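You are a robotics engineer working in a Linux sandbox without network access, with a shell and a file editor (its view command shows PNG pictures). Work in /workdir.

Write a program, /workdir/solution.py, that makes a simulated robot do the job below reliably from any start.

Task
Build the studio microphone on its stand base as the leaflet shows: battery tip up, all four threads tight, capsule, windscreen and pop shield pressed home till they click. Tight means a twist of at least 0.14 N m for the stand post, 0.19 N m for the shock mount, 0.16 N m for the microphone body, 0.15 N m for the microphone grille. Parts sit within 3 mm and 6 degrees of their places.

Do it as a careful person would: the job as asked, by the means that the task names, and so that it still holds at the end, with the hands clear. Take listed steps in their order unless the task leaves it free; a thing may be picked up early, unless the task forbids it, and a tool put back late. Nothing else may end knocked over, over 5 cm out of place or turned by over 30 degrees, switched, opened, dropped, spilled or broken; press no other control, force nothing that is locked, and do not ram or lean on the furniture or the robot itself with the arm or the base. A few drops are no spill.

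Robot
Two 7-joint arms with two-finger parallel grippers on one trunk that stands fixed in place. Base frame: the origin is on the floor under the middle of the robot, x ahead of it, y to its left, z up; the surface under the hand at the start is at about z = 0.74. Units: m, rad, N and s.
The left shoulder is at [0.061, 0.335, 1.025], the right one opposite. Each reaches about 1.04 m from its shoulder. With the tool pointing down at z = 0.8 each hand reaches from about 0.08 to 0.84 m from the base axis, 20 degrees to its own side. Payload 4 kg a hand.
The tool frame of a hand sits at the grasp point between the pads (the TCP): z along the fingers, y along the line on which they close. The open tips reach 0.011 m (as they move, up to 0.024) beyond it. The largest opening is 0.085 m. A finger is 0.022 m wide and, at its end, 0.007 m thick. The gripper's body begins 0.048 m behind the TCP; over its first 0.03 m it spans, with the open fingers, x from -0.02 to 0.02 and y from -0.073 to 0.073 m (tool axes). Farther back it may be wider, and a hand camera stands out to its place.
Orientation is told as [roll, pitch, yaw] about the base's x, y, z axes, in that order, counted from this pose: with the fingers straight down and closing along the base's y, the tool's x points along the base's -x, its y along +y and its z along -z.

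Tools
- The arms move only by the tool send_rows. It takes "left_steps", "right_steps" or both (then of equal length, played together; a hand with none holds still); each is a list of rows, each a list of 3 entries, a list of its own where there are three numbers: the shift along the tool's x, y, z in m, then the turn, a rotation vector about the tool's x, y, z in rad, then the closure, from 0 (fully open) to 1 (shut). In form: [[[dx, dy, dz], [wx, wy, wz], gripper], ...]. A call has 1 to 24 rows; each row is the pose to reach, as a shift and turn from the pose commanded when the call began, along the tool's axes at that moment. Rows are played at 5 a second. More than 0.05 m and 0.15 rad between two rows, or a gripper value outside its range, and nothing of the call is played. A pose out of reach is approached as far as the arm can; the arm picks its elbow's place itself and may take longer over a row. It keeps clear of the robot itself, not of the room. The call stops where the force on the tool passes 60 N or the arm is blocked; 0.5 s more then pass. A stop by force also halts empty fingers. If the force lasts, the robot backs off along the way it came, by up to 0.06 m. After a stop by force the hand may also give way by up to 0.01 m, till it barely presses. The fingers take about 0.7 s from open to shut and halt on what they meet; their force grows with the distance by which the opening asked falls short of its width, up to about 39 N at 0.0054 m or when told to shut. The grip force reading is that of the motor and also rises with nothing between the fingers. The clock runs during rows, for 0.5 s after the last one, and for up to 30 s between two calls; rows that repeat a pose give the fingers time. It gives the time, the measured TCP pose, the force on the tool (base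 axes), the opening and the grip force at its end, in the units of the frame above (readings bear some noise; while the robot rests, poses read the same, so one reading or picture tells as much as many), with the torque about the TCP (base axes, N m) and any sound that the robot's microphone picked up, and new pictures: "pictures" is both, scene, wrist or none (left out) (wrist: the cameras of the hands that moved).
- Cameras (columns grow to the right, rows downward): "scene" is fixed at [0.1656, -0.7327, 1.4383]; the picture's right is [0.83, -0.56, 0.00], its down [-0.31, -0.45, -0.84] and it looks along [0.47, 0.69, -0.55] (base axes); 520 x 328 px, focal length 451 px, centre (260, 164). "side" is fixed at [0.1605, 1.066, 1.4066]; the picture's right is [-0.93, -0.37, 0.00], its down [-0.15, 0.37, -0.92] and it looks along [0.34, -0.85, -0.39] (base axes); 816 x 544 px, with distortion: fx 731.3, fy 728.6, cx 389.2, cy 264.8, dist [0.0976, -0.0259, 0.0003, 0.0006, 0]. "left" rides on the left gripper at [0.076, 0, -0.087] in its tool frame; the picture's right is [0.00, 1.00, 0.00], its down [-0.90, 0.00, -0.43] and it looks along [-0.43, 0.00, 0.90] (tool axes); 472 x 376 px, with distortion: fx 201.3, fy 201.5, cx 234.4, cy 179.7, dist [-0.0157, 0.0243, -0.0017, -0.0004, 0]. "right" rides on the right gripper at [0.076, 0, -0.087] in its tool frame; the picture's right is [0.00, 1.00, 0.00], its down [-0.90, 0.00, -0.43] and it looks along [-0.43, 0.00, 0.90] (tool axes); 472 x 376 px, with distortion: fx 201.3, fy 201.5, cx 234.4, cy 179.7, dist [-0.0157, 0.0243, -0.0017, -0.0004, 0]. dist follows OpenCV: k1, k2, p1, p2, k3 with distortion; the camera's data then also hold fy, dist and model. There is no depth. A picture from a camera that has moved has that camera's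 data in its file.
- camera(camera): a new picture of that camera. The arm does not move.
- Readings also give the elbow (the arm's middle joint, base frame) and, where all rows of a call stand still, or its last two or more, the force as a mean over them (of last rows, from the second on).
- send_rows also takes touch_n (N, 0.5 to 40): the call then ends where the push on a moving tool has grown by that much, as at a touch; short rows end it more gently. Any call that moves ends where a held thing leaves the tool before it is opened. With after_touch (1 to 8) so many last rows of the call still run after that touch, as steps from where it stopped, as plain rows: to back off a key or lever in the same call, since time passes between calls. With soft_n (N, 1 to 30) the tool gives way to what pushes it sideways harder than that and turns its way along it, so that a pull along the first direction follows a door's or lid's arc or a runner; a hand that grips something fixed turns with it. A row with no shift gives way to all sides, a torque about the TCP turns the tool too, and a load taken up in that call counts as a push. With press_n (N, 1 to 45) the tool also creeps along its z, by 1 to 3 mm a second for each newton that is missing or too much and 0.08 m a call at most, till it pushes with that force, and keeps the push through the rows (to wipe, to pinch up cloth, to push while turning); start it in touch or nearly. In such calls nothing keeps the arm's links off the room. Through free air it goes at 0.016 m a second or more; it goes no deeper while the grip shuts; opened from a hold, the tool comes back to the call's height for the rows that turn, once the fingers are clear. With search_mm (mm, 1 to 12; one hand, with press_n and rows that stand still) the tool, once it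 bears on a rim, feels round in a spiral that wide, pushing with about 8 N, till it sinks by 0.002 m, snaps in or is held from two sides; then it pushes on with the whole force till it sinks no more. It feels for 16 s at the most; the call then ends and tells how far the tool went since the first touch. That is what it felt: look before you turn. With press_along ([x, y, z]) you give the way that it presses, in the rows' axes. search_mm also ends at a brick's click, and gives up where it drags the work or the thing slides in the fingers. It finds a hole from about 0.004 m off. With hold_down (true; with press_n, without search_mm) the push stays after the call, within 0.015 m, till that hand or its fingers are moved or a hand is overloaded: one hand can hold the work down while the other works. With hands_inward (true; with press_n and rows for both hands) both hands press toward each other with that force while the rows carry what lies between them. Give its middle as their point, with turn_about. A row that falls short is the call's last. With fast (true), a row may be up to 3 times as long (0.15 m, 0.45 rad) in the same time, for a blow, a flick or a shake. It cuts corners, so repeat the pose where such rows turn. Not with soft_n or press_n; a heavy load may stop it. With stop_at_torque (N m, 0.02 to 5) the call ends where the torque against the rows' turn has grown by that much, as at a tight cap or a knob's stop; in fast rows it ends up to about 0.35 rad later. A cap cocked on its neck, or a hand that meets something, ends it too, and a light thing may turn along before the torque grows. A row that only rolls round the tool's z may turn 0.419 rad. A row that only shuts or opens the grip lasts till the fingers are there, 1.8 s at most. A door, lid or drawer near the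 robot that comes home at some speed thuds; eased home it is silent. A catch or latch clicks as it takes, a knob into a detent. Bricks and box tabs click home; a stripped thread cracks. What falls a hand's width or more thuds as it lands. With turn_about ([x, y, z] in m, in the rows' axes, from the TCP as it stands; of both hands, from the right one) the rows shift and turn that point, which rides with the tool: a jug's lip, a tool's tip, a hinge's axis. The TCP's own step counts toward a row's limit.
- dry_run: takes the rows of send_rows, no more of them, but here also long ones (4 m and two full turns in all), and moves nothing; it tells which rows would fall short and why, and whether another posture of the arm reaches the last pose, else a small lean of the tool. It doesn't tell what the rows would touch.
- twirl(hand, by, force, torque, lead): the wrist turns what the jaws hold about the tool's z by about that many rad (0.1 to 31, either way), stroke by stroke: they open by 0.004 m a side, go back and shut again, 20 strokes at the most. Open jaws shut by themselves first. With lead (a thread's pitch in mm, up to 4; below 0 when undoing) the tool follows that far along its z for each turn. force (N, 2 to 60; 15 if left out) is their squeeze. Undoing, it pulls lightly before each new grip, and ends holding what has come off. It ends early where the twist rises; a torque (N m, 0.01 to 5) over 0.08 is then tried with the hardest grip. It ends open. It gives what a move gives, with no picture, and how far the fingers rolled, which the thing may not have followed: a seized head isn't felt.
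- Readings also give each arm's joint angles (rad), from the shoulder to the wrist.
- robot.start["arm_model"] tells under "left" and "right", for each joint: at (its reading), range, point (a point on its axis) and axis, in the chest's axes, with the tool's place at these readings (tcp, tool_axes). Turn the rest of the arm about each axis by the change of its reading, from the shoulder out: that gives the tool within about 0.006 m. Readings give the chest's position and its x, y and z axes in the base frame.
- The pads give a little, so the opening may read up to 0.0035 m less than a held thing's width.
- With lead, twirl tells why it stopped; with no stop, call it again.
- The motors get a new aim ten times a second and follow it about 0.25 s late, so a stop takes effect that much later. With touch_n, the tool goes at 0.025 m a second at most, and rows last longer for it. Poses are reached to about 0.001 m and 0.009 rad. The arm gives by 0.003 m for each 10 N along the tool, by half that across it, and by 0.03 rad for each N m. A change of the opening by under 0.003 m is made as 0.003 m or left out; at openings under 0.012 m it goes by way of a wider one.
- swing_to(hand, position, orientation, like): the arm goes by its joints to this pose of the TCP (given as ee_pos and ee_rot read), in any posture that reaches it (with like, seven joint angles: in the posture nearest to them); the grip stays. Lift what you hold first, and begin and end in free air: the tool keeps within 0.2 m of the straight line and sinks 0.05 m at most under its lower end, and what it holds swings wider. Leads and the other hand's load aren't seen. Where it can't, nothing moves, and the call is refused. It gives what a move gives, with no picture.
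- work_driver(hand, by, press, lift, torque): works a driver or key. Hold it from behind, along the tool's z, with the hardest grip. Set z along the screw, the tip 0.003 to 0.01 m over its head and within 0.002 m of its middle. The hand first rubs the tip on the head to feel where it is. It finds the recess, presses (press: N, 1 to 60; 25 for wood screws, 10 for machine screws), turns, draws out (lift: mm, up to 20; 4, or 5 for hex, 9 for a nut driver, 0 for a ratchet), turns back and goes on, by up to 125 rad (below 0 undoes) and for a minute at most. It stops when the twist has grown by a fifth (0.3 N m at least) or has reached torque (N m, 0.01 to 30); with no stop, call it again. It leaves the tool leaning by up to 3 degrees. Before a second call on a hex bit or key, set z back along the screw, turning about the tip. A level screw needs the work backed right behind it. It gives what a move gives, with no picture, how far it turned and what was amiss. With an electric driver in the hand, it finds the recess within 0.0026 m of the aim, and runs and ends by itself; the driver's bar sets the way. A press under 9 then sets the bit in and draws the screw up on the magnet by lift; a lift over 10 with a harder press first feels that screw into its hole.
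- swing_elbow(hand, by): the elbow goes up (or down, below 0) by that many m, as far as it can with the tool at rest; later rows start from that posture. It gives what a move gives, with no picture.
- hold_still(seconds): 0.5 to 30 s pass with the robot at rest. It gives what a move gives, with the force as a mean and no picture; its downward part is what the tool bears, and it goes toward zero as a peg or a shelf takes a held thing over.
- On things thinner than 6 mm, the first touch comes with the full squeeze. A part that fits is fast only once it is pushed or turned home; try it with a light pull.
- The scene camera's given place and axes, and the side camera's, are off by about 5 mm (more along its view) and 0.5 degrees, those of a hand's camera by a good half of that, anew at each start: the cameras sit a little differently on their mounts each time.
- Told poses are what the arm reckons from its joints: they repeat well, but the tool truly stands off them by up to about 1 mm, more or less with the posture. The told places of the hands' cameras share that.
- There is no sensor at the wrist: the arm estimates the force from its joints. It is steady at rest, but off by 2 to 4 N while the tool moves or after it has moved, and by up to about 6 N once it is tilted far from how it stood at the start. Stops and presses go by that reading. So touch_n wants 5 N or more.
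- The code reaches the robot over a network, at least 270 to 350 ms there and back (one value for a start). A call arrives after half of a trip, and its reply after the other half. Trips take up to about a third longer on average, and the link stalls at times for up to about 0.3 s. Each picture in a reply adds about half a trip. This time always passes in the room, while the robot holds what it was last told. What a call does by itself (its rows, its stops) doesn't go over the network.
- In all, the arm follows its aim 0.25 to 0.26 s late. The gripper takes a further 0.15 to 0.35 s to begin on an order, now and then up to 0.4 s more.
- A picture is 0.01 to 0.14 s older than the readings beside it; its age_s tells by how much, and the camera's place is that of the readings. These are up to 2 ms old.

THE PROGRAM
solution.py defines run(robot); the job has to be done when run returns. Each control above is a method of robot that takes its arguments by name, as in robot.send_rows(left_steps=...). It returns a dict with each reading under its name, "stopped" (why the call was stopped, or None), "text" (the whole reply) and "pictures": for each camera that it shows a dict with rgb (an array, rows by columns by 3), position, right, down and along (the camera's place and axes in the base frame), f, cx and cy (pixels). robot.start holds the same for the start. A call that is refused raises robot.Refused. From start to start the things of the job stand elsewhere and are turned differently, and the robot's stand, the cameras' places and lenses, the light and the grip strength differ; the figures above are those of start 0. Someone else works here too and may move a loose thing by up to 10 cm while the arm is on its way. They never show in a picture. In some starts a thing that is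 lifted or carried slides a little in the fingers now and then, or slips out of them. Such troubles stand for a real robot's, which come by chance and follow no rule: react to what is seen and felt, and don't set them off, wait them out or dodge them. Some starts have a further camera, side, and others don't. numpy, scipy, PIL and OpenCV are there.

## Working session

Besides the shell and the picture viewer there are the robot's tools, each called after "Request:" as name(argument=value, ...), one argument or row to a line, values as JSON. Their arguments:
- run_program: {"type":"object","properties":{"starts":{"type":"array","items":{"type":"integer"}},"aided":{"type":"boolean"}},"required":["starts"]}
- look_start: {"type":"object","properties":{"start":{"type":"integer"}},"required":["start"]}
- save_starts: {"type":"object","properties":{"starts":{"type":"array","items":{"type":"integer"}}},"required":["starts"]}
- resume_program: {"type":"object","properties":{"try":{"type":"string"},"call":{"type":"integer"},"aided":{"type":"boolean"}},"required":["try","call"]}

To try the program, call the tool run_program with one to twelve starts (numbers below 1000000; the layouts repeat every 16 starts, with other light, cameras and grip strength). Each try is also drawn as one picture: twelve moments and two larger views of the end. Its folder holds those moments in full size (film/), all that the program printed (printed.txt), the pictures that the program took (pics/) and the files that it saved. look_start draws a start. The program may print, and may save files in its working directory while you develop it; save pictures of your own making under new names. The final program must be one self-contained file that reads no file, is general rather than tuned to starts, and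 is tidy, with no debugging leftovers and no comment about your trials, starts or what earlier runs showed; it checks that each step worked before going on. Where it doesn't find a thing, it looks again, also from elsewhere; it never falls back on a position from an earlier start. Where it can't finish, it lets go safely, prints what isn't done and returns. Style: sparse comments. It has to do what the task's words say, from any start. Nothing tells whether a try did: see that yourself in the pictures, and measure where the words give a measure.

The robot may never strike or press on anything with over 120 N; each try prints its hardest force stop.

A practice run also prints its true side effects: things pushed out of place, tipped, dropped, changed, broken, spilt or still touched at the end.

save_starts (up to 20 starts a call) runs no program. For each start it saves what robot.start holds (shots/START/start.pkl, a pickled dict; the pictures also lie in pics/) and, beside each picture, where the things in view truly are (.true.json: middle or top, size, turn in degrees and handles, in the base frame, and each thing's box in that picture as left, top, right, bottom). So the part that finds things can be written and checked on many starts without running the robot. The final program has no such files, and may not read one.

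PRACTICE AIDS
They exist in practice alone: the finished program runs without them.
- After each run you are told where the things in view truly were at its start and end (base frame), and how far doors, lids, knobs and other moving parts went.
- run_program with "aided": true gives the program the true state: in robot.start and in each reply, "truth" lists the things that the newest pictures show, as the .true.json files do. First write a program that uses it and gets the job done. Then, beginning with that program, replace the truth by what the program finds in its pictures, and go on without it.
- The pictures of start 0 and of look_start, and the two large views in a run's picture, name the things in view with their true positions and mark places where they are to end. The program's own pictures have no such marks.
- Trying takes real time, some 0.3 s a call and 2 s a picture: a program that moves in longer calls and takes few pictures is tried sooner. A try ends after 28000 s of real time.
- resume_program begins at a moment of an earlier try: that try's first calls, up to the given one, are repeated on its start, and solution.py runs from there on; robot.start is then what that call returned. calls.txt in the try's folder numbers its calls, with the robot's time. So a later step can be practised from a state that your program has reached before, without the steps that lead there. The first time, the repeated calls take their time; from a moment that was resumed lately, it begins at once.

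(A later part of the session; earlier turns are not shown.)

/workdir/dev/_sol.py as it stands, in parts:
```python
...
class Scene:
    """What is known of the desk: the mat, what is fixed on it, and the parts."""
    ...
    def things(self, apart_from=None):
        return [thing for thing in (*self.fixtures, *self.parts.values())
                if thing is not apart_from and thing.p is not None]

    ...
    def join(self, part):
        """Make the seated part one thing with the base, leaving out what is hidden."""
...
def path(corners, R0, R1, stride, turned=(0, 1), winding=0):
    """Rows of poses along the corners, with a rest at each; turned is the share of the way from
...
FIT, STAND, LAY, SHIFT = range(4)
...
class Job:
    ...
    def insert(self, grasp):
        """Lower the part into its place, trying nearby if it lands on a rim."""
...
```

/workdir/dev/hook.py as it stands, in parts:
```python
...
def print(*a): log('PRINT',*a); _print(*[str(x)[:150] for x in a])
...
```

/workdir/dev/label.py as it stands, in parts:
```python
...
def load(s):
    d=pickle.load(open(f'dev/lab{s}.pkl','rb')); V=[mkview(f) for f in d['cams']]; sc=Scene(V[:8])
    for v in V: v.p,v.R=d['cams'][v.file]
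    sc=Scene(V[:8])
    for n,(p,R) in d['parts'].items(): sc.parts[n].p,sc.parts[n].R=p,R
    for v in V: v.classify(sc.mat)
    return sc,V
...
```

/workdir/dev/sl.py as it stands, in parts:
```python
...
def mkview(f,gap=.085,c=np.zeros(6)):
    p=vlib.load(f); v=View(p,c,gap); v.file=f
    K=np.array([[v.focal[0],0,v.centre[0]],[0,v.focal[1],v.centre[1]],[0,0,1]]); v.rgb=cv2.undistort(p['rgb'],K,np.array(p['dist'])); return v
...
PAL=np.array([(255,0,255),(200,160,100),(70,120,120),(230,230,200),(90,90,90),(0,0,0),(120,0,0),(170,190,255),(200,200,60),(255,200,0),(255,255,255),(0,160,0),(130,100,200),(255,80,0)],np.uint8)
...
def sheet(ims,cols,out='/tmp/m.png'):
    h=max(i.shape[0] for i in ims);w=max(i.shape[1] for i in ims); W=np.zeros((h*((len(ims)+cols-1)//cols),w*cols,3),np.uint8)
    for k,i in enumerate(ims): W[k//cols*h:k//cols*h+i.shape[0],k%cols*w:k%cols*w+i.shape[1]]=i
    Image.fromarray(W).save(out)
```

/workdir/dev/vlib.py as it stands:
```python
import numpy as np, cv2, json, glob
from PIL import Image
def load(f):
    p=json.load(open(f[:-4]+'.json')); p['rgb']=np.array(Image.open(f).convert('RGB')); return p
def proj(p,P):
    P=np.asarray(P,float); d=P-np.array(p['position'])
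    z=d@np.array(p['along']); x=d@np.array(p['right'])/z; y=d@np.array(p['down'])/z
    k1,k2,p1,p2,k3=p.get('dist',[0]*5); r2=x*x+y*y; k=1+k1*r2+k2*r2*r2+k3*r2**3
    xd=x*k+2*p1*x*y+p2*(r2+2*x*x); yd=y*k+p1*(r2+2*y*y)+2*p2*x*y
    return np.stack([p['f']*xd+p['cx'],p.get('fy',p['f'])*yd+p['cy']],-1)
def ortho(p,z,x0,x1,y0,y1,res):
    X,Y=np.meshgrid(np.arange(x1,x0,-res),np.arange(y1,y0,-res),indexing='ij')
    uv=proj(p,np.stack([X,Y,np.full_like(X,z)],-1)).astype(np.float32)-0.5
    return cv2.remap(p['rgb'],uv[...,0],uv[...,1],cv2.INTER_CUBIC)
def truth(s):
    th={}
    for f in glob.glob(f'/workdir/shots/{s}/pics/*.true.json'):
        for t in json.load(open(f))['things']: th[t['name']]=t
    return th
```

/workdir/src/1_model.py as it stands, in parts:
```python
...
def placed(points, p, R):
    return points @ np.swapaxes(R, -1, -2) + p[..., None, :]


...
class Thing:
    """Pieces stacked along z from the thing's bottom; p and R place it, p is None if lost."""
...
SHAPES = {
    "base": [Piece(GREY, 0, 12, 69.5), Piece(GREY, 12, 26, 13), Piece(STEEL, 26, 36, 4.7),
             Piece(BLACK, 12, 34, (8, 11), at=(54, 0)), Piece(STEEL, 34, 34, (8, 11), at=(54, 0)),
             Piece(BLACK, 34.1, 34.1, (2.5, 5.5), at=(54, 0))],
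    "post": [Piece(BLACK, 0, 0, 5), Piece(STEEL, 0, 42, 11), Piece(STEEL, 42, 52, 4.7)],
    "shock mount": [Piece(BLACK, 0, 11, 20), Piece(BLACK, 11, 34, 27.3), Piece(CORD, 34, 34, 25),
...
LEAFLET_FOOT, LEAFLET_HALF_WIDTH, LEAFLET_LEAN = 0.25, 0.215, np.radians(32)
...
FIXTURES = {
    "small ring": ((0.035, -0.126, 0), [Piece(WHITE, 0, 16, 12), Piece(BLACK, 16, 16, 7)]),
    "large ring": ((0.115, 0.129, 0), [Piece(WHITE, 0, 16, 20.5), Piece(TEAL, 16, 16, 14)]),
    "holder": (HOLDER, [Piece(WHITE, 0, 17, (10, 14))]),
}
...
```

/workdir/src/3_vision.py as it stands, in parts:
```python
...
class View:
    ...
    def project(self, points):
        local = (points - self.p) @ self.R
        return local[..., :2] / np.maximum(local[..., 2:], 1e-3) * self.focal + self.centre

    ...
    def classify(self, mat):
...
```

```bash
cd /workdir; cut -c1-200 runs/021_start0/log.txt
```

```text
  1    5     posture right [-0.072  0.009  0.578  1.679 -0.007  1.457  2.192] model [-0.639  0.023 -0.002  1.662 -0.002  1.458  2.18 ]
 18   38 survey lost: []
 20   52     posture right [ 1.049  0.869  0.688  1.3   -0.52   1.045  0.059] model [ 0.711  0.797  0.016  1.284  0.077  0.964 -0.346]
 21   52 review base at (540.8 43.4 766.2) tilt 7 err (-5.2 -1.6 0.2) dtilt -2 dyaw -0.5 q 3.1 
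 22   56     posture right [ 1.063  0.857  0.693  1.335 -0.525  1.023  0.042] model [ 0.714  0.784  0.016  1.316  0.077  0.944 -0.376]
 22   56 pick base r S a0 lean 7 m12 cost 1.6
 28   67     gap 26.0 F [ 0.8 -2.1  3.2]
 30   75     posture right [ 1.196  0.864  0.927  1.751 -0.824  0.963 -0.805] model [ 0.637  0.693  0.002  1.727  0.008  0.719 -1.514]
 32   79     touch short by (0.1 -0.1 12.9) F [  0.7  -1.8 -12.5]
 35   84 set base (445.1 -46.0 740.0)
 37   92     posture right [ 0.716 -0.024  1.342  1.689  0.033  1.456  2.164] model [-0.629  0.021 -0.001  1.662  0.008  1.457  2.169]
 44  111     posture left [ 0.363  0.742 -0.661  1.676  0.553  0.918 -0.456] model [0.771 0.632 0.001 1.691 0.003 0.816 0.015]
 46  114     posture left [ 0.403  0.717 -0.721  1.269  0.464  1.323 -0.332] model [ 0.774  0.609  0.002  1.287 -0.001  1.248  0.006]
 49  122     posture left [ 0.246  0.901 -1.197  1.26   0.826  1.494  1.534] model [0.775 0.61  0.002 1.286 0.005 1.248 2.103]
 51  125     posture left [ 0.358  1.096 -1.087  1.244  0.946  1.321  1.484] model [ 0.817  0.831  0.003  1.269 -0.004  1.042  2.074]
 52  125 calib left (-0.7 -2.2 5.1 0.3 -7.1 3.5) at (447.4 -49.8 758.0) tilt 0 err (-1.6 0.2 0.0) dtilt 0 dyaw -2.1
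 53  131     posture left [-1.758  0.56  -1.81   1.642  0.543  1.637  1.487] model [-0.636  0.02  -0.001  1.669  0.001  1.454  2.176]
 54  136     posture right [ 1.065  0.538  0.707  1.531 -0.365  1.211  2.438] model [ 0.619  0.479  0.     1.513 -0.001  1.154  2.115]
 56  139     posture right [ 1.031  0.766  0.614  1.548 -0.506  0.986  2.47 ] model [ 0.672  0.707  0.     1.533 -0.006  0.898  2.068]
 59  146     posture right [ 1.349  0.801  1.162  1.925 -0.871  1.035  0.845] model [ 0.621  0.534 -0.001  1.897  0.004  0.713  0.009]
 61  150     posture right [ 1.326  0.73   1.258  1.555 -0.702  1.375  0.641] model [0.625 0.47  0.    1.527 0.001 1.143 0.019]
 64  157     posture right [ 1.382  1.007  1.677  1.557 -1.005  1.662 -1.227] model [ 0.627  0.471  0.001  1.528  0.004  1.14  -2.091]
 66  160     posture right [ 1.251  1.204  1.517  1.553 -1.201  1.525 -1.178] model [ 0.578  0.711  0.002  1.525  0.002  0.907 -2.04 ]
 67  160 calib right (1.2 -4.8 -3.3 -3.7 -5.3 5.5) at (447.8 -49.7 758.0) tilt 0 err (-1.2 0.3 0.0) dtilt 0 dyaw -1.1
 67  160 == fit post
 68  167     posture right [ 0.857  1.145  1.216  1.096 -1.042  1.503  0.529] model [ 0.406  0.909  0.001  1.068 -0.024  1.179 -0.006]
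 69  167 review post at (626.6 -81.0 763.0) tilt 90 err (-1.4 -1.0 0.0) dtilt 0 q 2.1 
 70  171     posture right [ 0.859  1.152  1.229  1.086 -1.04   1.501  0.447] model [ 0.411  0.914  0.004  1.057 -0.007  1.181 -0.091]
 70  171 pick post r L a90 lean 1 m12 cost 5.2
 76  182     gap 52.4 F [ 1.9 -1.2  0.6]
 78  187     posture right [ 0.92   1.251  1.124  0.85  -1.033  1.468  0.616] model [ 0.586  1.09   0.006  0.822 -0.002  1.231  0.205]
 80  190     touch short by (0.0 -0.1 11.9) F [ 1.3 -1.2  0.9]
 83  195 set post (637.0 18.8 763.0)
 84  201     posture right [ 1.23   1.23   1.154  0.934 -0.586  1.295  1.869] model [0.883 1.043 0.065 0.908 0.451 1.254 1.353]
 85  201 review post at (616.6 37.5 762.5) tilt 90 err (-1.4 0.5 -0.5) dtilt 0 q 1.9 
 86  204     posture right [ 1.229  1.232  1.152  0.923 -0.583  1.307  1.868] model [0.884 1.047 0.064 0.899 0.45  1.266 1.358]
 86  204 pick post r S a62 lean 28 m12 cost 2.5
 92  215     gap 21.6 F [1.9 0.  1.8]
 95  226     posture right [ 1.388  1.766  1.864  0.841 -0.853  1.436 -1.41 ] model [ 1.071  1.33   0.148  0.812  0.902  1.438 -2.145]
 97  230     touch short by (0.2 0.4 13.4) F [ 2.  -1.5  3.2]
100  235 set post (618.6 37.1 752.0)
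101  241     posture right [ 0.915  1.216  1.274  0.78  -1.119  1.625  0.082] model [ 0.58   1.029  0.005  0.75  -0.007  1.361 -0.318]
102  241 review post at (613.2 37.6 780.1) tilt 28 err (-5.8 -0.4 2.1) dtilt 28 q 2.3 
103  245     posture right [ 0.976  1.169  1.271  1.059 -1.204  1.499  0.253] model [ 0.525  0.919 -0.009  1.03  -0.099  1.106 -0.253]
103  245 pick post r S a30 lean 7 m12 cost 2.0
109  257     gap 22.0 F [ 1.2 -0.6  1.1]
111  262     posture right [ 1.379  1.389  1.506  1.382 -1.225  1.042 -0.312] model [ 0.87   0.915  0.153  1.358  0.539  0.678 -1.448]
113  266     touch short by (0.4 0.3 12.2) F [ 1.3 -0.5  2.8]
116  271 set post (618.6 37.1 752.0)
117  275     posture right [ 0.915  1.215  1.26   0.778 -1.103  1.62   0.075] model [ 0.581  1.03   0.006  0.752 -0.005  1.36  -0.321]
118  275 review post at (609.7 32.6 780.1) tilt 17 err (9.7 1.6 17.1) dtilt -73 q 2.0 
119  280     posture right [ 1.21   1.248  1.419  1.021 -0.979  1.428  0.18 ] model [ 0.777  0.942  0.042  0.992  0.286  1.186 -0.459]
120  280 review post at (603.2 35.6 777.8) tilt 47 err (3.2 4.6 14.8) dtilt -43 q 2.1 
122  289     posture right [ 0.922  1.094  0.929  0.902 -0.775  1.415  2.494] model [0.608 0.985 0.009 0.878 0.026 1.268 2.122]
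123  289 review post at (597.7 31.3 763.2) tilt 90 err (-2.3 0.3 0.2) dtilt -0 q 2.3 ['windscreen']
124  296     posture right [ 0.866  0.169  1.747  1.689 -0.166  1.485  2.44 ] model [-0.64   0.024 -0.002  1.66  -0.     1.461  2.18 ]
125  300     posture left [-0.733  0.726 -1.628  1.703  0.726  1.508  1.911] model [ 0.179  0.195 -0.002  1.729 -0.003  1.217  2.698]
127  304     posture left [ 0.073  0.862 -1.361  1.232  0.841  1.642  1.888] model [0.651 0.511 0.002 1.259 0.004 1.372 2.491]
129  307     posture left [-0.016  0.918 -1.293  1.066  1.045  1.557  2.157] model [0.468 0.62  0.011 1.093 0.087 1.243 2.664]
131  311     posture left [-0.504  0.833 -1.34   1.299  0.988  1.485  2.072] model [0.108 0.484 0.011 1.325 0.094 1.144 2.661]
133  316     posture left [-1.791  0.469 -1.717  1.63   0.463  1.587  1.607] model [-0.636  0.026 -0.001  1.658 -0.001  1.46   2.179]
134  320     posture right [ 0.958  0.274  0.993  1.745 -0.239  1.257  2.971] model [ 0.184  0.202 -0.001  1.721  0.001  1.223  2.691]
136  324     posture right [ 1.093  0.583  0.799  1.283 -0.405  1.435  2.815] model [0.649 0.509 0.002 1.262 0.004 1.368 2.493]
138  328     posture right [ 0.815  0.677  0.73   1.121 -0.401  1.285  2.972] model [0.467 0.616 0.011 1.102 0.086 1.236 2.666]
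140  331     posture right [ 0.471  0.525  0.628  1.34  -0.265  1.169  2.93 ] model [0.106 0.484 0.01  1.325 0.09  1.145 2.664]
141  331 survey lost: []
142  337     posture right [ 1.185  0.813  0.641  1.6   -0.195  0.504  2.466] model [0.902 0.744 0.159 1.587 0.502 0.547 1.899]
143  337 review post at (595.3 30.8 763.2) tilt 91 err (-4.7 -0.2 0.2) dtilt 1 q 2.3 
144  340     posture right [ 1.213  0.808  0.658  1.634 -0.188  0.468  2.447] model [0.928 0.735 0.178 1.62  0.539 0.521 1.849]
144  340 pick post r S a62 lean 29 m12 cost 2.6
150  351     gap 21.6 F [ 0.7 -0.6  2.1]
153  364     posture right [ 1.384  1.745  1.817  0.824 -0.801  1.431 -1.424] model [ 1.071  1.334  0.147  0.796  0.899  1.45  -2.127]
155  367     touch short by (0.1 0.2 17.1) F [ 3.7 -0.2  4.2]
158  372 set post (618.6 37.1 752.0)
159  378     posture right [ 0.904  1.199  1.213  0.775 -1.063  1.6    0.073] model [ 0.58   1.033  0.006  0.744 -0.005  1.365 -0.312]
160  378 review post at (613.7 36.1 780.1) tilt 28 err (-5.3 -0.9 2.1) dtilt 28 q 2.3 ['body']
161  385     posture right [ 1.089  0.028  1.803  1.689 -0.028  1.461  2.258] model [-0.639  0.024 -0.002  1.66  -0.     1.461  2.178]
162  389     posture left [-0.733  0.66  -1.55   1.702  0.665  1.456  1.979] model [ 0.184  0.195 -0.001  1.729  0.     1.217  2.694]
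164  393     posture left [ 0.079  0.822 -1.285  1.236  0.78   1.599  1.929] model [ 0.647  0.51   0.001  1.262 -0.001  1.369  2.496]
166  396     posture left [ 0.     0.88  -1.206  1.065  0.977  1.518  2.185] model [0.47  0.619 0.011 1.092 0.091 1.243 2.661]
168  400     posture left [-0.49   0.791 -1.258  1.3    0.923  1.438  2.112] model [0.108 0.484 0.011 1.327 0.094 1.142 2.667]
170  405     posture left [-1.85   0.351 -1.627  1.637  0.354  1.527  1.744] model [-0.628  0.017 -0.001  1.664  0.005  1.459  2.166]
171  410     posture right [ 0.962  0.269  0.988  1.751 -0.23   1.251  2.967] model [ 0.186  0.199 -0.001  1.727  0.004  1.22   2.693]
173  414     posture right [ 1.086  0.583  0.792  1.279 -0.401  1.436  2.81 ] model [0.649 0.511 0.002 1.258 0.005 1.373 2.491]
175  417     posture right [ 0.815  0.675  0.731  1.121 -0.405  1.283  2.969] model [0.465 0.616 0.011 1.101 0.083 1.234 2.663]
177  420     posture right [ 0.461  0.522  0.606  1.339 -0.244  1.162  2.923] model [0.107 0.484 0.011 1.324 0.095 1.142 2.669]
178  420 survey lost: []
180  427 review post at (623.2 37.4 779.9) tilt 32 err (4.2 0.4 1.9) dtilt 32 q 1.8 
181  431 pick post r S a30 lean 6 m12 cost 2.0
185  440     gap 21.6 F [ 1.3 -1.9  1.3]
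189  450     touch short by (0.4 -0.3 12.9) F [-0.3 -0.1  0.3]
192  455 set post (618.6 37.1 752.0)
193  462     posture right [ 0.826  1.098  0.81   0.777 -0.709  1.464 -0.031] model [ 0.58   1.029  0.005  0.754 -0.007  1.356 -0.316]
194  462 review post at (623.3 19.2 763.1) tilt 90 err (-1.7 0.2 0.1) dtilt 0 q 2.2 ['body']
195  468     posture right [ 0.403 -0.003  1.047  1.681  0.009  1.463  2.185] model [-0.632  0.022 -0.001  1.656  0.006  1.463  2.172]
196  472     posture left [-0.737  0.59  -1.464  1.7    0.593  1.401  2.058] model [ 0.178  0.196 -0.002  1.726 -0.005  1.22   2.698]
198  476     posture left [ 0.103  0.785 -1.197  1.232  0.719  1.567  1.969] model [0.65  0.513 0.002 1.259 0.003 1.372 2.494]
200  480     posture left [ 0.01   0.855 -1.148  1.068  0.93   1.492  2.206] model [0.471 0.618 0.012 1.093 0.092 1.245 2.663]
202  483     posture left [-0.471  0.75  -1.171  1.302  0.855  1.393  2.145] model [0.107 0.485 0.011 1.328 0.092 1.141 2.662]
204  488     posture left [-1.852  0.216 -1.449  1.639  0.215  1.475  1.923] model [-0.639  0.02  -0.002  1.666 -0.004  1.453  2.178]
205  493     posture right [ 0.738  0.22   0.688  1.742 -0.15   1.236  2.868] model [ 0.18   0.198 -0.002  1.723 -0.002  1.222  2.698]
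207  497     posture right [ 0.955  0.539  0.543  1.271 -0.271  1.403  2.707] model [0.646 0.513 0.001 1.257 0.001 1.373 2.492]
209  500     posture right [ 0.733  0.646  0.546  1.112 -0.269  1.258  2.885] model [0.469 0.617 0.011 1.098 0.09  1.238 2.66 ]
211  504     posture right [ 0.475  0.531  0.635  1.335 -0.271  1.173  2.937] model [0.105 0.487 0.01  1.32  0.089 1.149 2.667]
212  504 survey lost: []
214  517     posture right [ 0.576  1.155  0.887  0.911 -1.237  1.6   -1.056] model [ 0.251  1.053 -0.053  0.888 -0.457  1.287 -1.326]
215  517 review post at (623.3 16.2 763.0) tilt 90 err (-1.7 -2.8 0.0) dtilt 0 q 1.3 
216  520     posture right [ 0.588  1.134  0.888  0.981 -1.248  1.571 -1.063] model [ 0.239  1.026 -0.058  0.955 -0.474  1.235 -1.349]
216  520 pick post r S a62 lean 28 m12 cost 2.5
222  531     gap 21.6 F [ 2.3 -0.8 -0.1]
225  540     posture right [ 1.405  1.656  1.562  0.853 -0.548  1.325 -1.508] model [ 1.076  1.322  0.15   0.831  0.906  1.425 -2.141]
227  543     touch short by (0.7 -0.1 14.8) F [ 3.3 -0.6  5.3]
230  548 set post (618.6 37.1 752.0)
231  554     posture right [ 0.85   1.122  0.92   0.773 -0.805  1.501  0.003] model [ 0.58   1.03   0.005  0.75  -0.006  1.361 -0.313]
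232  554 review post at (614.8 36.5 780.0) tilt 28 err (-5.2 -1.5 2.0) dtilt 28 q 2.3 ['body']
233  560     posture right [ 0.55  -0.014  1.204  1.698  0.009  1.45   2.19 ] model [-0.648  0.021 -0.002  1.671 -0.004  1.45   2.183]
234  565     posture left [-0.714  0.524 -1.365  1.698  0.518  1.36   2.138] model [ 0.183  0.198 -0.002  1.723 -0.002  1.225  2.694]
236  569     posture left [ 0.113  0.754 -1.131  1.236  0.67   1.539  2.005] model [0.649 0.512 0.002 1.26  0.004 1.37  2.495]
238  572     posture left [ 0.023  0.822 -1.066  1.079  0.859  1.447  2.231] model [0.469 0.615 0.011 1.102 0.089 1.235 2.66 ]
240  576     posture left [-0.452  0.712 -1.094  1.304  0.794  1.356  2.185] model [0.108 0.482 0.011 1.327 0.092 1.142 2.666]
242  581     posture left [-1.665  0.093 -1.117  1.641  0.086  1.456  2.079] model [-0.631  0.018 -0.001  1.666  0.002  1.454  2.167]
243  585     posture right [ 0.852  0.239  0.831  1.745 -0.18   1.239  2.906] model [ 0.187  0.198 -0.001  1.725  0.005  1.22   2.692]
245  589     posture right [ 1.016  0.55   0.651  1.285 -0.33   1.407  2.754] model [ 0.644  0.505  0.001  1.268 -0.002  1.363  2.497]
247  593     posture right [ 0.791  0.672  0.677  1.108 -0.361  1.285  2.939] model [0.469 0.622 0.011 1.089 0.089 1.247 2.66 ]
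249  596     posture right [ 0.476  0.525  0.635  1.34  -0.264  1.168  2.936] model [0.108 0.484 0.011 1.323 0.095 1.146 2.667]
250  596 survey lost: []
252  607     posture right [ 0.932  1.091  1.004  0.977 -0.901  1.386 -0.037] model [ 0.572  0.952  0.002  0.949 -0.023  1.18  -0.459]
253  607 review post at (615.8 36.5 780.2) tilt 24 err (-4.2 -1.5 2.2) dtilt 24 q 2.1 
254  612     posture right [ 1.004  1.063  1.025  1.079 -0.88   1.29   0.129] model [ 0.605  0.904  0.009  1.054  0.03   1.077 -0.356]
254  612 pick post r S a30 lean 6 m12 cost 1.9
260  623     gap 22.0 F [ 1.4 -0.9  0.5]
262  628     posture right [ 1.346  1.237  1.255  1.389 -0.967  0.846 -0.422] model [ 0.872  0.913  0.156  1.365  0.542  0.668 -1.456]
264  632     touch short by (0.2 0.1 14.6) F [ 1.1 -0.5  3.1]
267  637 set post (618.6 37.1 752.0)
268  642     posture right [ 0.869  1.136  0.988  0.78  -0.86   1.517  0.019] model [ 0.582  1.029  0.006  0.754 -0.002  1.357 -0.32 ]
269  642 review post at (608.5 36.1 780.0) tilt 15 err (10.5 1.1 17.0) dtilt -75 q 1.7 
270  646     posture right [ 1.157  1.122  1.148  1.049 -0.771  1.295 -0.072] model [ 0.755  0.921  0.038  1.024  0.246  1.145 -0.622]
271  646 review post at (602.3 38.0 779.2) tilt 39 err (4.3 3.0 16.2) dtilt -51 q 2.0 
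272  651     posture right [ 1.042  1.206  1.148  0.785 -0.798  1.517 -0.459] model [ 0.731  1.052  0.03   0.759  0.197  1.383 -0.87 ]
272  651 pick post r S a30 lean 13 m12 cost 2.1
278  662     gap 20.9 F [ 1.3 -1.6  2.5]
280  667     posture right [ 0.611  1.25   0.881  0.806 -1.288  1.623 -1.011] model [ 0.325  1.161 -0.057  0.779 -0.465  1.33  -1.249]
282  670     touch short by (0.4 0.3 20.6) F [ 0.8  0.8 -0.1]
285  675 set post (618.6 37.1 752.0)
286  682     posture right [ 0.869  1.143  0.998  0.768 -0.869  1.529  0.021] model [ 0.583  1.034  0.006  0.743 -0.003  1.368 -0.314]
287  682 review post at (613.9 57.0 778.2) tilt 45 err (6.9 -2.0 15.2) dtilt -45 q 2.1 
288  689     posture right [ 0.923  1.213  1.203  0.768 -1.068  1.585 -1.752] model [ 0.604  1.049  0.005  0.741 -0.007  1.347 -2.136]
289  689 review post at (604.4 57.0 763.7) tilt 93 err (-2.6 -2.0 0.7) dtilt 3 q 2.1 
291  700     posture right [ 1.309  1.145  0.918  1.059 -0.253  1.103  1.297] model [0.987 1.015 0.081 1.037 0.567 1.17  0.836]
292  700 review post at (604.6 60.2 763.1) tilt 90 err (-2.4 1.2 0.1) dtilt 0 q 2.0 
293  704     posture right [ 1.309  1.094  0.887  1.15  -0.257  1.004  1.374] model [0.973 0.966 0.086 1.129 0.557 1.066 0.881]
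293  704 pick post r S a62 lean 31 m12 cost 2.8
299  715     gap 21.6 F [2.3 0.5 2.3]
302  726     posture right [ 1.395  1.689  1.656  0.834 -0.644  1.37  -1.487] model [ 1.071  1.33   0.147  0.807  0.901  1.444 -2.143]
304  729     touch short by (0.6 0.4 14.7) F [ 4.2 -0.1  3.6]
307  734 set post (618.6 37.1 752.0)
308  740     posture right [ 0.876  1.161  1.068  0.768 -0.939  1.553  0.038] model [ 0.577  1.034  0.005  0.744 -0.01   1.365 -0.313]
309  740 review post at (614.1 37.1 780.1) tilt 28 err (-4.9 -0.9 2.1) dtilt 28 q 2.3 ['body']
310  747     posture right [ 0.894 -0.086  1.459  1.695  0.087  1.454  2.1  ] model [-0.638  0.02  -0.002  1.665  0.001  1.454  2.18 ]
311  751     posture left [-0.686  0.461 -1.267  1.7    0.456  1.323  2.21 ] model [ 0.188  0.196 -0.001  1.726  0.004  1.222  2.688]
313  755     posture left [ 0.12   0.726 -1.075  1.237  0.62   1.513  2.039] model [ 0.641  0.507  0.001  1.262 -0.007  1.37   2.504]
315  759     posture left [ 0.044  0.805 -1.005  1.066  0.815  1.436  2.257] model [0.469 0.62  0.011 1.089 0.09  1.247 2.663]
317  762     posture left [-0.421  0.674 -1.009  1.309  0.735  1.319  2.217] model [0.112 0.48  0.011 1.332 0.099 1.138 2.66 ]
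319  767     posture left [-1.489  0.066 -0.908  1.644  0.054  1.456  2.115] model [-0.632  0.019 -0.001  1.667  0.002  1.455  2.169]
320  772     posture right [ 0.991  0.279  1.042  1.752 -0.253  1.257  2.99 ] model [ 0.18   0.196 -0.002  1.728 -0.002  1.218  2.695]
322  776     posture right [ 1.056  0.574  0.735  1.278 -0.374  1.431  2.793] model [0.647 0.514 0.001 1.257 0.001 1.375 2.498]
324  779     posture right [ 0.796  0.674  0.688  1.108 -0.367  1.285  2.939] model [0.469 0.62  0.012 1.092 0.091 1.245 2.657]
326  783     posture right [ 0.449  0.522  0.59   1.337 -0.241  1.164  2.918] model [0.106 0.487 0.011 1.322 0.092 1.146 2.669]
327  783 survey lost: []
329  789 review post at (616.7 38.0 778.5) tilt 3 err (-2.3 -0.0 0.5) dtilt 3 q 0.9 
330  794 pick post r F a0 lean 3 m12 cost 0.1
336  805     gap 21.6 F [-0.3  0.7  0.9]
339  812     gap 21.6 F [ 2.4 -0.9 -0.3]
341  817     posture right [ 1.086  0.724  0.74   1.707 -0.581  0.946  1.428] model [0.626 0.633 0.001 1.687 0.003 0.825 0.92 ]
345  823     touch short by (0.8 0.0 8.4) F [ 1.7 -1.6  1.4]
346  872     twirl ['fingers rolled: 12.566', 'strokes: 5']
347  912     twirl ['fingers rolled: 6.231', 'strokes: 4', 'stopped: the twist at the wrist rose to the torque asked for']
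355  929 tower at (448.0 -49.7 758.0) tilt 0 err (-1.0 0.3 0.0) dtilt 0 dyaw -1.1
355  929 PRINT post seen off its seat by [0.4 0.  3. ] 0.83
355  929 == fit shock mount
358  938 review shock mount at (741.3 -21.8 764.1) tilt 0 err (0.3 -0.8 -4.9) dtilt 0 q 2.7 
359  942 pick shock mount r S a15 lean 15 m12 cost 2.1
365  953     gap 54.7 F [0.2 0.1 0.8]
369  962     touch short by (0.2 -0.2 7.0) F [1.6 0.8 3.8]
372  967 set shock mount (618.6 37.1 752.0)
374  970 review shock mount at (618.6 37.1 767.0) tilt 0 err (-0.4 -0.9 -2.0) dtilt 0 q 2.7 
375  974 pick shock mount r F a0 lean 0 m12 cost 0.0
381  985     gap 54.7 F [0.8 0.6 0.3]
384  993     gap 54.7 F [ 2.6 -2.   1. ]
386  998     posture right [ 1.005  0.639  0.595  1.674 -0.419  0.958 -2.056] model [ 0.625  0.588  0.     1.658  0.002  0.894 -2.425]
390 1004     touch short by (0.8 0.5 9.0) F [ 0.4 -2.2  0.6]
391 1064     twirl ['fingers rolled: 12.566', 'strokes: 5']
392 1105     twirl ['fingers rolled: 5.934', 'strokes: 4', 'stopped: the twist at the wrist rose to the torque asked for']
399 1122     posture right [ 0.283  0.625 -0.538  1.613  0.36   1.005  1.276] model [ 0.621  0.556 -0.     1.627 -0.002  0.96   1.587]
400 1122 tower at (448.0 -49.9 758.0) tilt 0 err (-1.0 -0.9 0.0) dtilt 0 dyaw -0.7
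400 1122 PRINT shock mount seen off its seat by [ 0.2 -0.2 -5.9] 1.6
400 1122 == fit body
403 1134 review body at (738.5 226.7 774.1) tilt 90 err (-1.5 -1.3 0.1) dtilt -1 q 2.7 
404 1138 pick body r S a55 lean 38 m12 cost 2.7
410 1150     gap 44.0 F [ 1.6 -0.4  0.8]
413 1159     posture right [ 1.424  1.262  0.956  1.276  0.099  0.782 -1.62 ] model [ 1.09   1.085  0.198  1.257  0.971  1.03  -2.145]
415 1163     touch short by (0.0 -0.0 13.8) F [ 3.6 -1.1  4.1]
418 1168 set body (618.6 37.1 752.0)
421 1180 review body at (617.6 37.1 789.0) tilt 0 err (-0.4 0.1 -2.0) dtilt 0 q 3.0 
422 1185 pick body r F a0 lean 0 m12 cost 0.0
428 1196     gap 44.0 F [ 0.1 -1.7  3.1]
431 1204     gap 44.0 F [ 0.5 -0.3 -0.3]
437 1217     touch short by (1.0 0.4 8.1) F [ 2.8  2.8 -1.1]
438 1268     twirl ['fingers rolled: 12.566', 'strokes: 5']
439 1312     twirl ['fingers rolled: 6.301', 'strokes: 4', 'stopped: the twist at the wrist rose to the torque asked for']
447 1328 tower at (448.0 -50.3 758.0) tilt 0 err (-1.0 -1.3 0.0) dtilt 0 dyaw -0.6
447 1328 PRINT body seen off its seat by [ 0.   0.  -3.8] 1.13
447 1328 == fit battery
449 1336 review battery at (737.9 115.5 777.2) tilt 1 err (0.9 0.5 0.2) dtilt 1 q 1.9 
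450 1341 pick battery r S a30 lean 31 m12 cost 2.0
456 1353     gap 14.0 F [1.2 0.9 0.5]
458 1357     posture right [ 0.084  0.967 -0.569  1.412  0.075  0.517  0.888] model [ 0.287  0.891 -0.177  1.423 -0.534  0.571  1.341]
460 1361     touch short by (0.3 0.1 11.9) F [ 0.6 -1.   1.6]
463 1367 set battery (618.6 37.1 752.0)
464 1375     posture right [ 0.386  1.108 -0.71   0.684  0.62   1.494  2.33 ] model [ 0.578  1.025  0.005  0.702 -0.008  1.421  2.568]
465 1375 review battery at (616.6 36.1 777.0) tilt 0 err (-2.4 0.1 0.0) dtilt 0 q 2.6 
466 1381     posture right [ 0.38   1.096 -0.716  0.714  0.625  1.473  2.346] model [ 0.58   1.011  0.005  0.733 -0.008  1.396  2.596]
466 1381 pick battery r F a0 lean 0 m12 cost 0.0
472 1392     gap 14.0 F [ 1.2 -0.9  0.3]
475 1398     gap 14.0 F [ 0.8 -0.1  0.1]
477 1404     posture right [ 0.295  0.504 -0.52   1.466  0.258  1.239  0.752] model [0.623 0.449 0.    1.478 0.    1.214 0.975]
479 1412     touch short by (0.5 0.6 3.4) F [ 0.  -0.6  1.5]
483 1420     posture right [ 0.215  0.553 -0.656  1.494  0.351  1.21   1.283] model [0.621 0.466 0.    1.512 0.002 1.162 1.582]
487 1430 tower at (447.8 -50.3 758.0) tilt 0 err (-1.2 -1.3 0.0) dtilt 0 dyaw 0.4
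487 1430 PRINT battery seen off its seat by [ 0.6  0.  -0.2] 0.61
487 1430 == fit capsule
489 1434 review capsule at (745.5 -156.0 765.3) tilt 91 err (0.5 -1.0 0.3) dtilt 1 q 2.8 
490 1438 pick capsule r L a105 lean 14 m12 cost 4.7
496 1449     gap 26.5 F [ 1.3 -0.9  1.4]
500 1458     touch short by (0.2 0.1 12.7) F [ 1.1 -0.8  2.6]
503 1463 set capsule (610.1 51.9 765.2)
505 1467 review capsule at (617.6 35.0 765.2) tilt 90 err (-0.4 -2.0 0.2) dtilt 0 q 3.0 
506 1470 pick capsule r S a62 lean 28 m12 cost 2.3
512 1481     gap 26.7 F [ 0.4  0.9 -0.8]
514 1489     posture right [ 1.236  1.401  0.674  0.827  0.401  1.285 -1.958] model [ 1.067  1.345  0.152  0.813  0.906  1.427 -2.148]
516 1493     touch short by (0.4 0.1 14.2) F [3.  0.5 5.9]
519 1497 set capsule (618.6 37.1 752.0)
521 1504 review capsule at (618.1 37.1 769.4) tilt 2 err (0.1 0.1 0.4) dtilt 2 q 2.9 
522 1508 pick capsule r F a0 lean 2 m12 cost 0.1
528 1519     gap 26.7 F [0.7 0.2 0. ]
531 1526     gap 26.7 F [ 1.2 -0.5  1.6]
537 1539     touch short by (0.5 0.4 5.1) F [ 0.7 -0.4  3. ]
543 1551     touch short by (0.9 0.7 3.6) F [0.3 0.2 0.6]
544 1554     send_rows ['heard: snap']
544 1554     press 25.2 (449.1 -48.9 960.4) [-4.4 -2.6 25.4]
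550 1569     posture right [ 0.281  0.51  -0.538  1.456  0.26   1.248  1.36 ] model [ 0.617  0.451 -0.     1.469 -0.005  1.221  1.587]
551 1569 tower at (447.8 -50.3 758.0) tilt 0 err (-1.2 -1.3 0.0) dtilt 0 dyaw 0.4
551 1569 PRINT capsule seen off its seat by [ 0.2  0.4 -3.4] 0.75
551 1569 == fit grille
552 1574     posture right [-0.216  0.857 -0.38   1.464  0.881  0.517  2.211] model [0.045 0.814 0.083 1.479 0.166 0.379 2.748]
553 1574 review grille at (772.0 -376.4 761.4) tilt 90 err (-4.0 0.6 -0.6) dtilt -1 q 2.4 
554 1578 pick grille r S a62 lean 32 m12 cost 2.5
560 1589     gap 43.5 F [0.6 0.2 2.6]
563 1602     posture right [ 1.29   1.349  0.796  1.035  0.309  1.134 -1.915] model [ 1.045  1.247  0.163  1.019  0.926  1.334 -2.213]
565 1606     touch short by (-0.1 0.7 16.7) F [ 3.8 -1.4  4.3]
568 1610 set grille (619.3 -2.9 752.0)
570 1618 review grille at (617.3 -3.9 780.7) tilt 2 err (-0.7 -0.9 0.7) dtilt 2 q 2.5 
571 1623 pick grille r F a0 lean 2 m12 cost 0.0
577 1635     gap 42.4 F [ 0.5 -1.3  0.9]
580 1642     gap 42.4 F [-0.6 -1.3  3.4]
586 1658     touch short by (-0.4 0.3 10.5) F [-0.3  0.4  0.9]
591 1664     touch short by (0.7 0.8 10.7) F [ 1.3 -0.2  0.4]
596 1671     touch short by (0.2 -0.7 11.0) F [ 0.6 -1.2  1.1]
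600 1676     touch short by (-0.4 0.3 10.8) F [-0.2 -1.4  0.7]
605 1684     touch short by (-0.0 -0.0 5.8) F [-0.1 -1.6  0.1]
606 1746     twirl ['fingers rolled: 12.566', 'strokes: 6']
607 1789     twirl ['fingers rolled: 6.196', 'strokes: 5', 'stopped: the twist at the wrist rose to the torque asked for']
615 1807 tower at (448.2 -50.8 758.0) tilt 0 err (-0.8 -0.8 0.0) dtilt 0 dyaw 0.8
615 1807 PRINT grille seen off its seat by [ 1.1 -0.8 -4. ] 1.8
615 1807 == fit windscreen
618 1818 review windscreen at (641.9 -210.9 779.5) tilt 0 err (-1.1 -2.9 0.5) dtilt 0 q 3.4 
619 1822 pick windscreen r S a0 lean 0 m12 cost 1.6
625 1834     send_rows ['stopped in row 1 (right hand): the held thing left the tool; the commanded pose is now the measured one']
629 1844     touch short by (-0.0 -0.3 7.3) F [ 1.  -0.6  1. ]
632 1849 set windscreen (618.6 37.1 752.0)
634 1855 review windscreen at (618.1 36.6 779.5) tilt 0 err (1.1 -2.4 0.5) dtilt 0 q 3.4 
635 1860 pick windscreen r F a0 lean 0 m12 cost 0.0
646 1884     posture right [ 0.993  0.469  0.585  1.428 -0.257  1.328 -1.936] model [ 0.623  0.438  0.001  1.412  0.004  1.298 -2.166]
651 1895     send_rows ['heard: snap']
651 1895     touch short by (1.0 0.1 2.9) F [ 0.1 -1.  -1.3]
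657 1906     touch short by (-0.4 -0.6 3.0) F [0.9 0.4 2. ]
664 1922 tower at (448.2 -50.8 758.0) tilt 0 err (-0.8 -0.8 0.0) dtilt 0 dyaw 0.4
664 1922 PRINT windscreen seen off its seat by [ 0.   0.  -4.9] 2.35
664 1922 == fit pop shield
666 1932     posture left [-0.213  0.836 -0.89   0.803  0.623  1.613  1.916] model [ 0.083  0.711  0.002  0.824 -0.026  1.522  2.221]
667 1932 review pop shield at (707.2 257.0 853.7) tilt 23 err (23.2 -8.0 -7.3) dtilt 19 q 1.8 
668 1936     posture left [-0.585  0.613 -0.969  1.421  0.471  0.972  1.566] model [-0.046  0.433 -0.025  1.444 -0.219  0.923  2.076]
669 1936 review pop shield at (700.2 256.2 858.4) tilt 15 err (16.2 -8.8 -2.6) dtilt 11 q 2.4 
670 1939     posture left [-0.389  0.661 -0.822  1.178  0.435  1.222  1.161] model [ 0.016  0.535 -0.009  1.197 -0.119  1.171  1.52 ]
671 1939 review pop shield at (698.2 256.2 858.0) tilt 16 err (14.2 -8.8 -3.0) dtilt 12 q 2.0 
672 1942     posture left [-0.419  0.66  -0.866  1.203  0.454  1.21   1.309] model [ 0.011  0.521 -0.011  1.223 -0.13   1.155  1.695]
672 1942 pick pop shield l F a0 lean 16 m12 cost 0.4
678 1953     gap 11.6 F [ 0.7 -1.   2.4]
678 1953 PRINT the fingers did not close on the pop shield
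684 1968 review pop shield at (698.2 252.0 858.1) tilt 16 err (14.2 -13.0 -2.9) dtilt 12 q 2.3 
685 1971 pick pop shield l F a0 lean 16 m12 cost 0.5
691 1982     gap 10.8 F [ 1.6 -0.9  2.1]
693 1989     send_rows ['stopped in row 20 (left hand): the held thing left the tool; the commanded pose is now the measured one']
693 1989 PRINT the left arm was stopped on its way: stopped in row 20 (left hand): the held thing left the tool; the commanded pose is now the measured one
693 1989 end real 721 cpu 113
```

View /workdir/runs/021_start0/film.png

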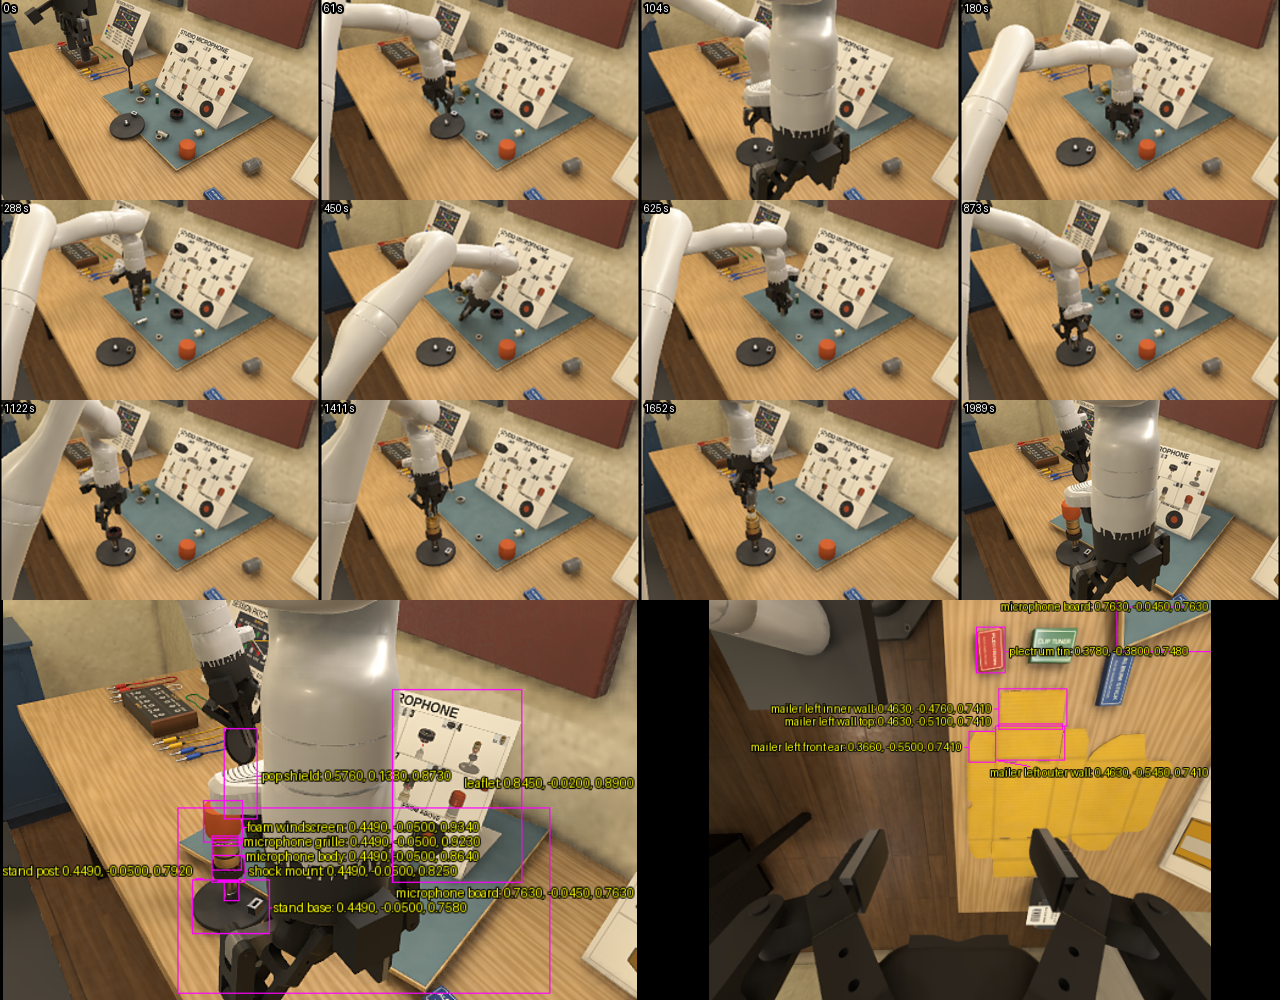

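```bash
cd /workdir; export OMP_NUM_THREADS=1 OPENBLAS_NUM_THREADS=1
cat >> dev/sl.py <<'E'
def looks(run):
    d=glob.glob(f'/workdir/runs/{run}*')[0] if '/' not in run else run; out={}; f=open(d+'/looks.pkl','rb')
    while True:
        try: l=pickle.load(f)
        except EOFError: return out
        l['file']=f"{d}/pics/{l['n']:03d}_{l['hand']}.png"; out[l['n']]=l
def scene_of(l):
    sc=Scene(); m=object.__new__(Mat); m.p,m.R=l['mat']; m.leaflet_normal=np.array([-np.cos(LEAFLET_LEAN),0,np.sin(LEAFLET_LEAN)]); sc.mat=m
    for name,(place,pieces) in FIXTURES.items():
        f=Thing(name,pieces); f.p,f.R=m.p+m.R@place,m.R; sc.fixtures.append(f)
    for n in SHAPES:
        if n in l['parts']: sc.parts[n].p,sc.parts[n].R=l['parts'][n]
        else: sc.join(sc.parts[n])
    return sc
def view_of(l,sc=None,c=None):
    v=mkview(l['file'],l['gap'],l['corr'] if c is None else c)
    if sc: v.classify(sc.mat)
    return v
def cls(v):
    im=PAL[v.odds.argmax(2)]; im[~v.seen]//=3; return im
def outline(v,things,im=None):
    im=(v.rgb if im is None else im).copy()
    for t in things:
        uv=v.project(placed(t.corners,t.p,t.R))
        for i in range(len(t.pieces)): cv2.polylines(im,[cv2.convexHull(np.clip(uv[t.cuts[i]:t.cuts[i+1]]*16,-1e5,1e5).astype(np.int32))],True,(0,255,255),1,cv2.LINE_AA,4)
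    return im
E
cat > /tmp/a.py <<'E'
import sys; sys.path.insert(0,'/workdir/dev')
from sl import *
L=looks('021'); ims=[]
for n in (102,160,667,66):
    l=L[n+(n==66)]; sc=scene_of(l); v=view_of(l,sc); ims+=[v.rgb,outline(v,sc.things(),cls(v))]
sheet(ims,4)
E
python3 /tmp/a.py
```

```text
Traceback (most recent call last):
  File "/tmp/a.py", line 5, in <module>
    l=L[n+(n==66)]; sc=scene_of(l); v=view_of(l,sc); ims+=[v.rgb,outline(v,sc.things(),cls(v))]
                                      ~~~~~~~^^^^^^
  File "/workdir/dev/sl.py", line 44, in view_of
    v=mkview(l['file'],l['gap'],l['corr'] if c is None else c)
  File "/workdir/dev/sl.py", line 13, in mkview
    p=vlib.load(f); v=View(p,c,gap); v.file=f
  File "/workdir/dev/vlib.py", line 4, in load
    p=json.load(open(f[:-4]+'.json')); p['rgb']=np.array(Image.open(f).convert('RGB')); return p
                ~~~~^^^^^^^^^^^^^^^^
FileNotFoundError: [Errno 2] No such file or directory: '/workdir/runs/021_start0/pics/102_right.json'
```

View /tmp/m.png

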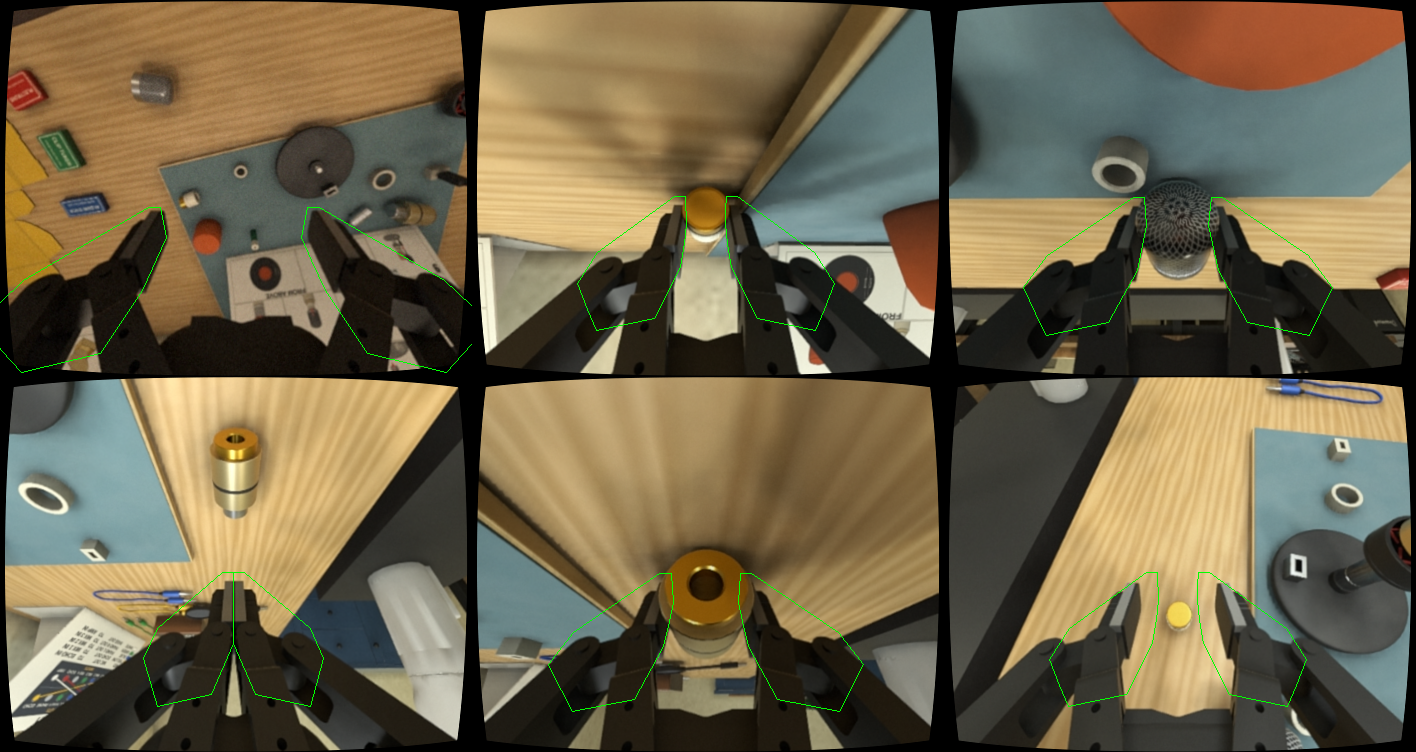

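```bash
cd /workdir; ls runs/021_start0; ls runs/021_start0/pics/*.png | xargs -n1 basename | tr '\n' ' ' | cut -c1-1500; echo; python3 -c "
import sys; sys.path.insert(0,'dev')
from sl import *
print(list(looks('021')))"; sed -n '1,6p;100,104p' runs/021_start0/calls.txt | cut -c1-150
```

```text
calls.txt
film
film.png
log.txt
looks.pkl
pics
printed.txt
solution.py
state067.pkl
state355.pkl
state400.pkl
state447.pkl
state487.pkl
state551.pkl
state615.pkl
state664.pkl
000_left.png 000_right.png 000_scene.png 000_side.png 004_left.png 006_left.png 009_left.png 011_left.png 015_right.png 018_right.png 020_right.png 023_right.png 027_right.png 053_left.png 056_left.png 060_left.png 062_left.png 066_left.png 068_left.png 072_right.png 075_right.png 079_right.png 081_right.png 085_right.png 087_right.png 090_right.png 109_right.png 129_right.png 147_right.png 149_right.png 153_right.png 156_left.png 159_left.png 161_left.png 163_left.png 167_right.png 169_right.png 171_right.png 173_right.png 175_right.png 195_right.png 198_left.png 200_left.png 202_left.png 205_left.png 208_right.png 210_right.png 212_right.png 214_right.png 217_right.png 232_right.png 235_left.png 238_left.png 240_left.png 242_left.png 245_right.png 247_right.png 249_right.png 252_right.png 255_right.png 273_right.png 277_left.png 279_left.png 281_left.png 283_left.png 286_right.png 288_right.png 291_right.png 293_right.png 296_right.png 313_right.png 315_right.png 332_right.png 334_right.png 338_right.png 356_right.png 359_left.png 361_left.png 363_left.png 365_left.png 369_right.png 371_right.png 373_right.png 375_right.png 377_right.png 403_right.png 406_right.png 409_right.png 426_right.png 450_right.png 454_right.png 457_right.png 475_right.png 500_right.png 503_right.png 506_right.png 522_right.png 542_right.png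 545_right.png 547_right.png 563_right.png 580_right.png 607_right.png 611_right.png 613_right.png 630_right.png 674_right.png 677_right.png 680_right.png 697_ri

[3, 5, 7, 9, 12, 14, 16, 18, 21, 40, 42, 45, 47, 50, 52, 55, 57, 60, 62, 65, 67, 69, 85, 102, 118, 120, 123, 126, 128, 130, 132, 135, 137, 139, 141, 143, 160, 163, 165, 167, 169, 172, 174, 176, 178, 180, 194, 197, 199, 201, 203, 206, 208, 210, 212, 215, 232, 235, 237, 239, 241, 244, 246, 248, 250, 253, 269, 271, 287, 289, 292, 309, 312, 314, 316, 318, 321, 323, 325, 327, 329, 352, 355, 358, 374, 397, 400, 403, 421, 444, 447, 449, 465, 484, 487, 489, 505, 521, 548, 551, 553, 570, 612, 615, 618, 634, 661, 664, 667, 669, 671, 684]
1 4.7 s send_rows
2 7.2 s send_rows
3 7.5 s camera
4 10.9 s send_rows
5 11.2 s camera
6 14.2 s send_rows
100 234.8 s send_rows
101 241.2 s send_rows
102 241.5 s camera
103 245.4 s send_rows
104 247.1 s send_rows
```

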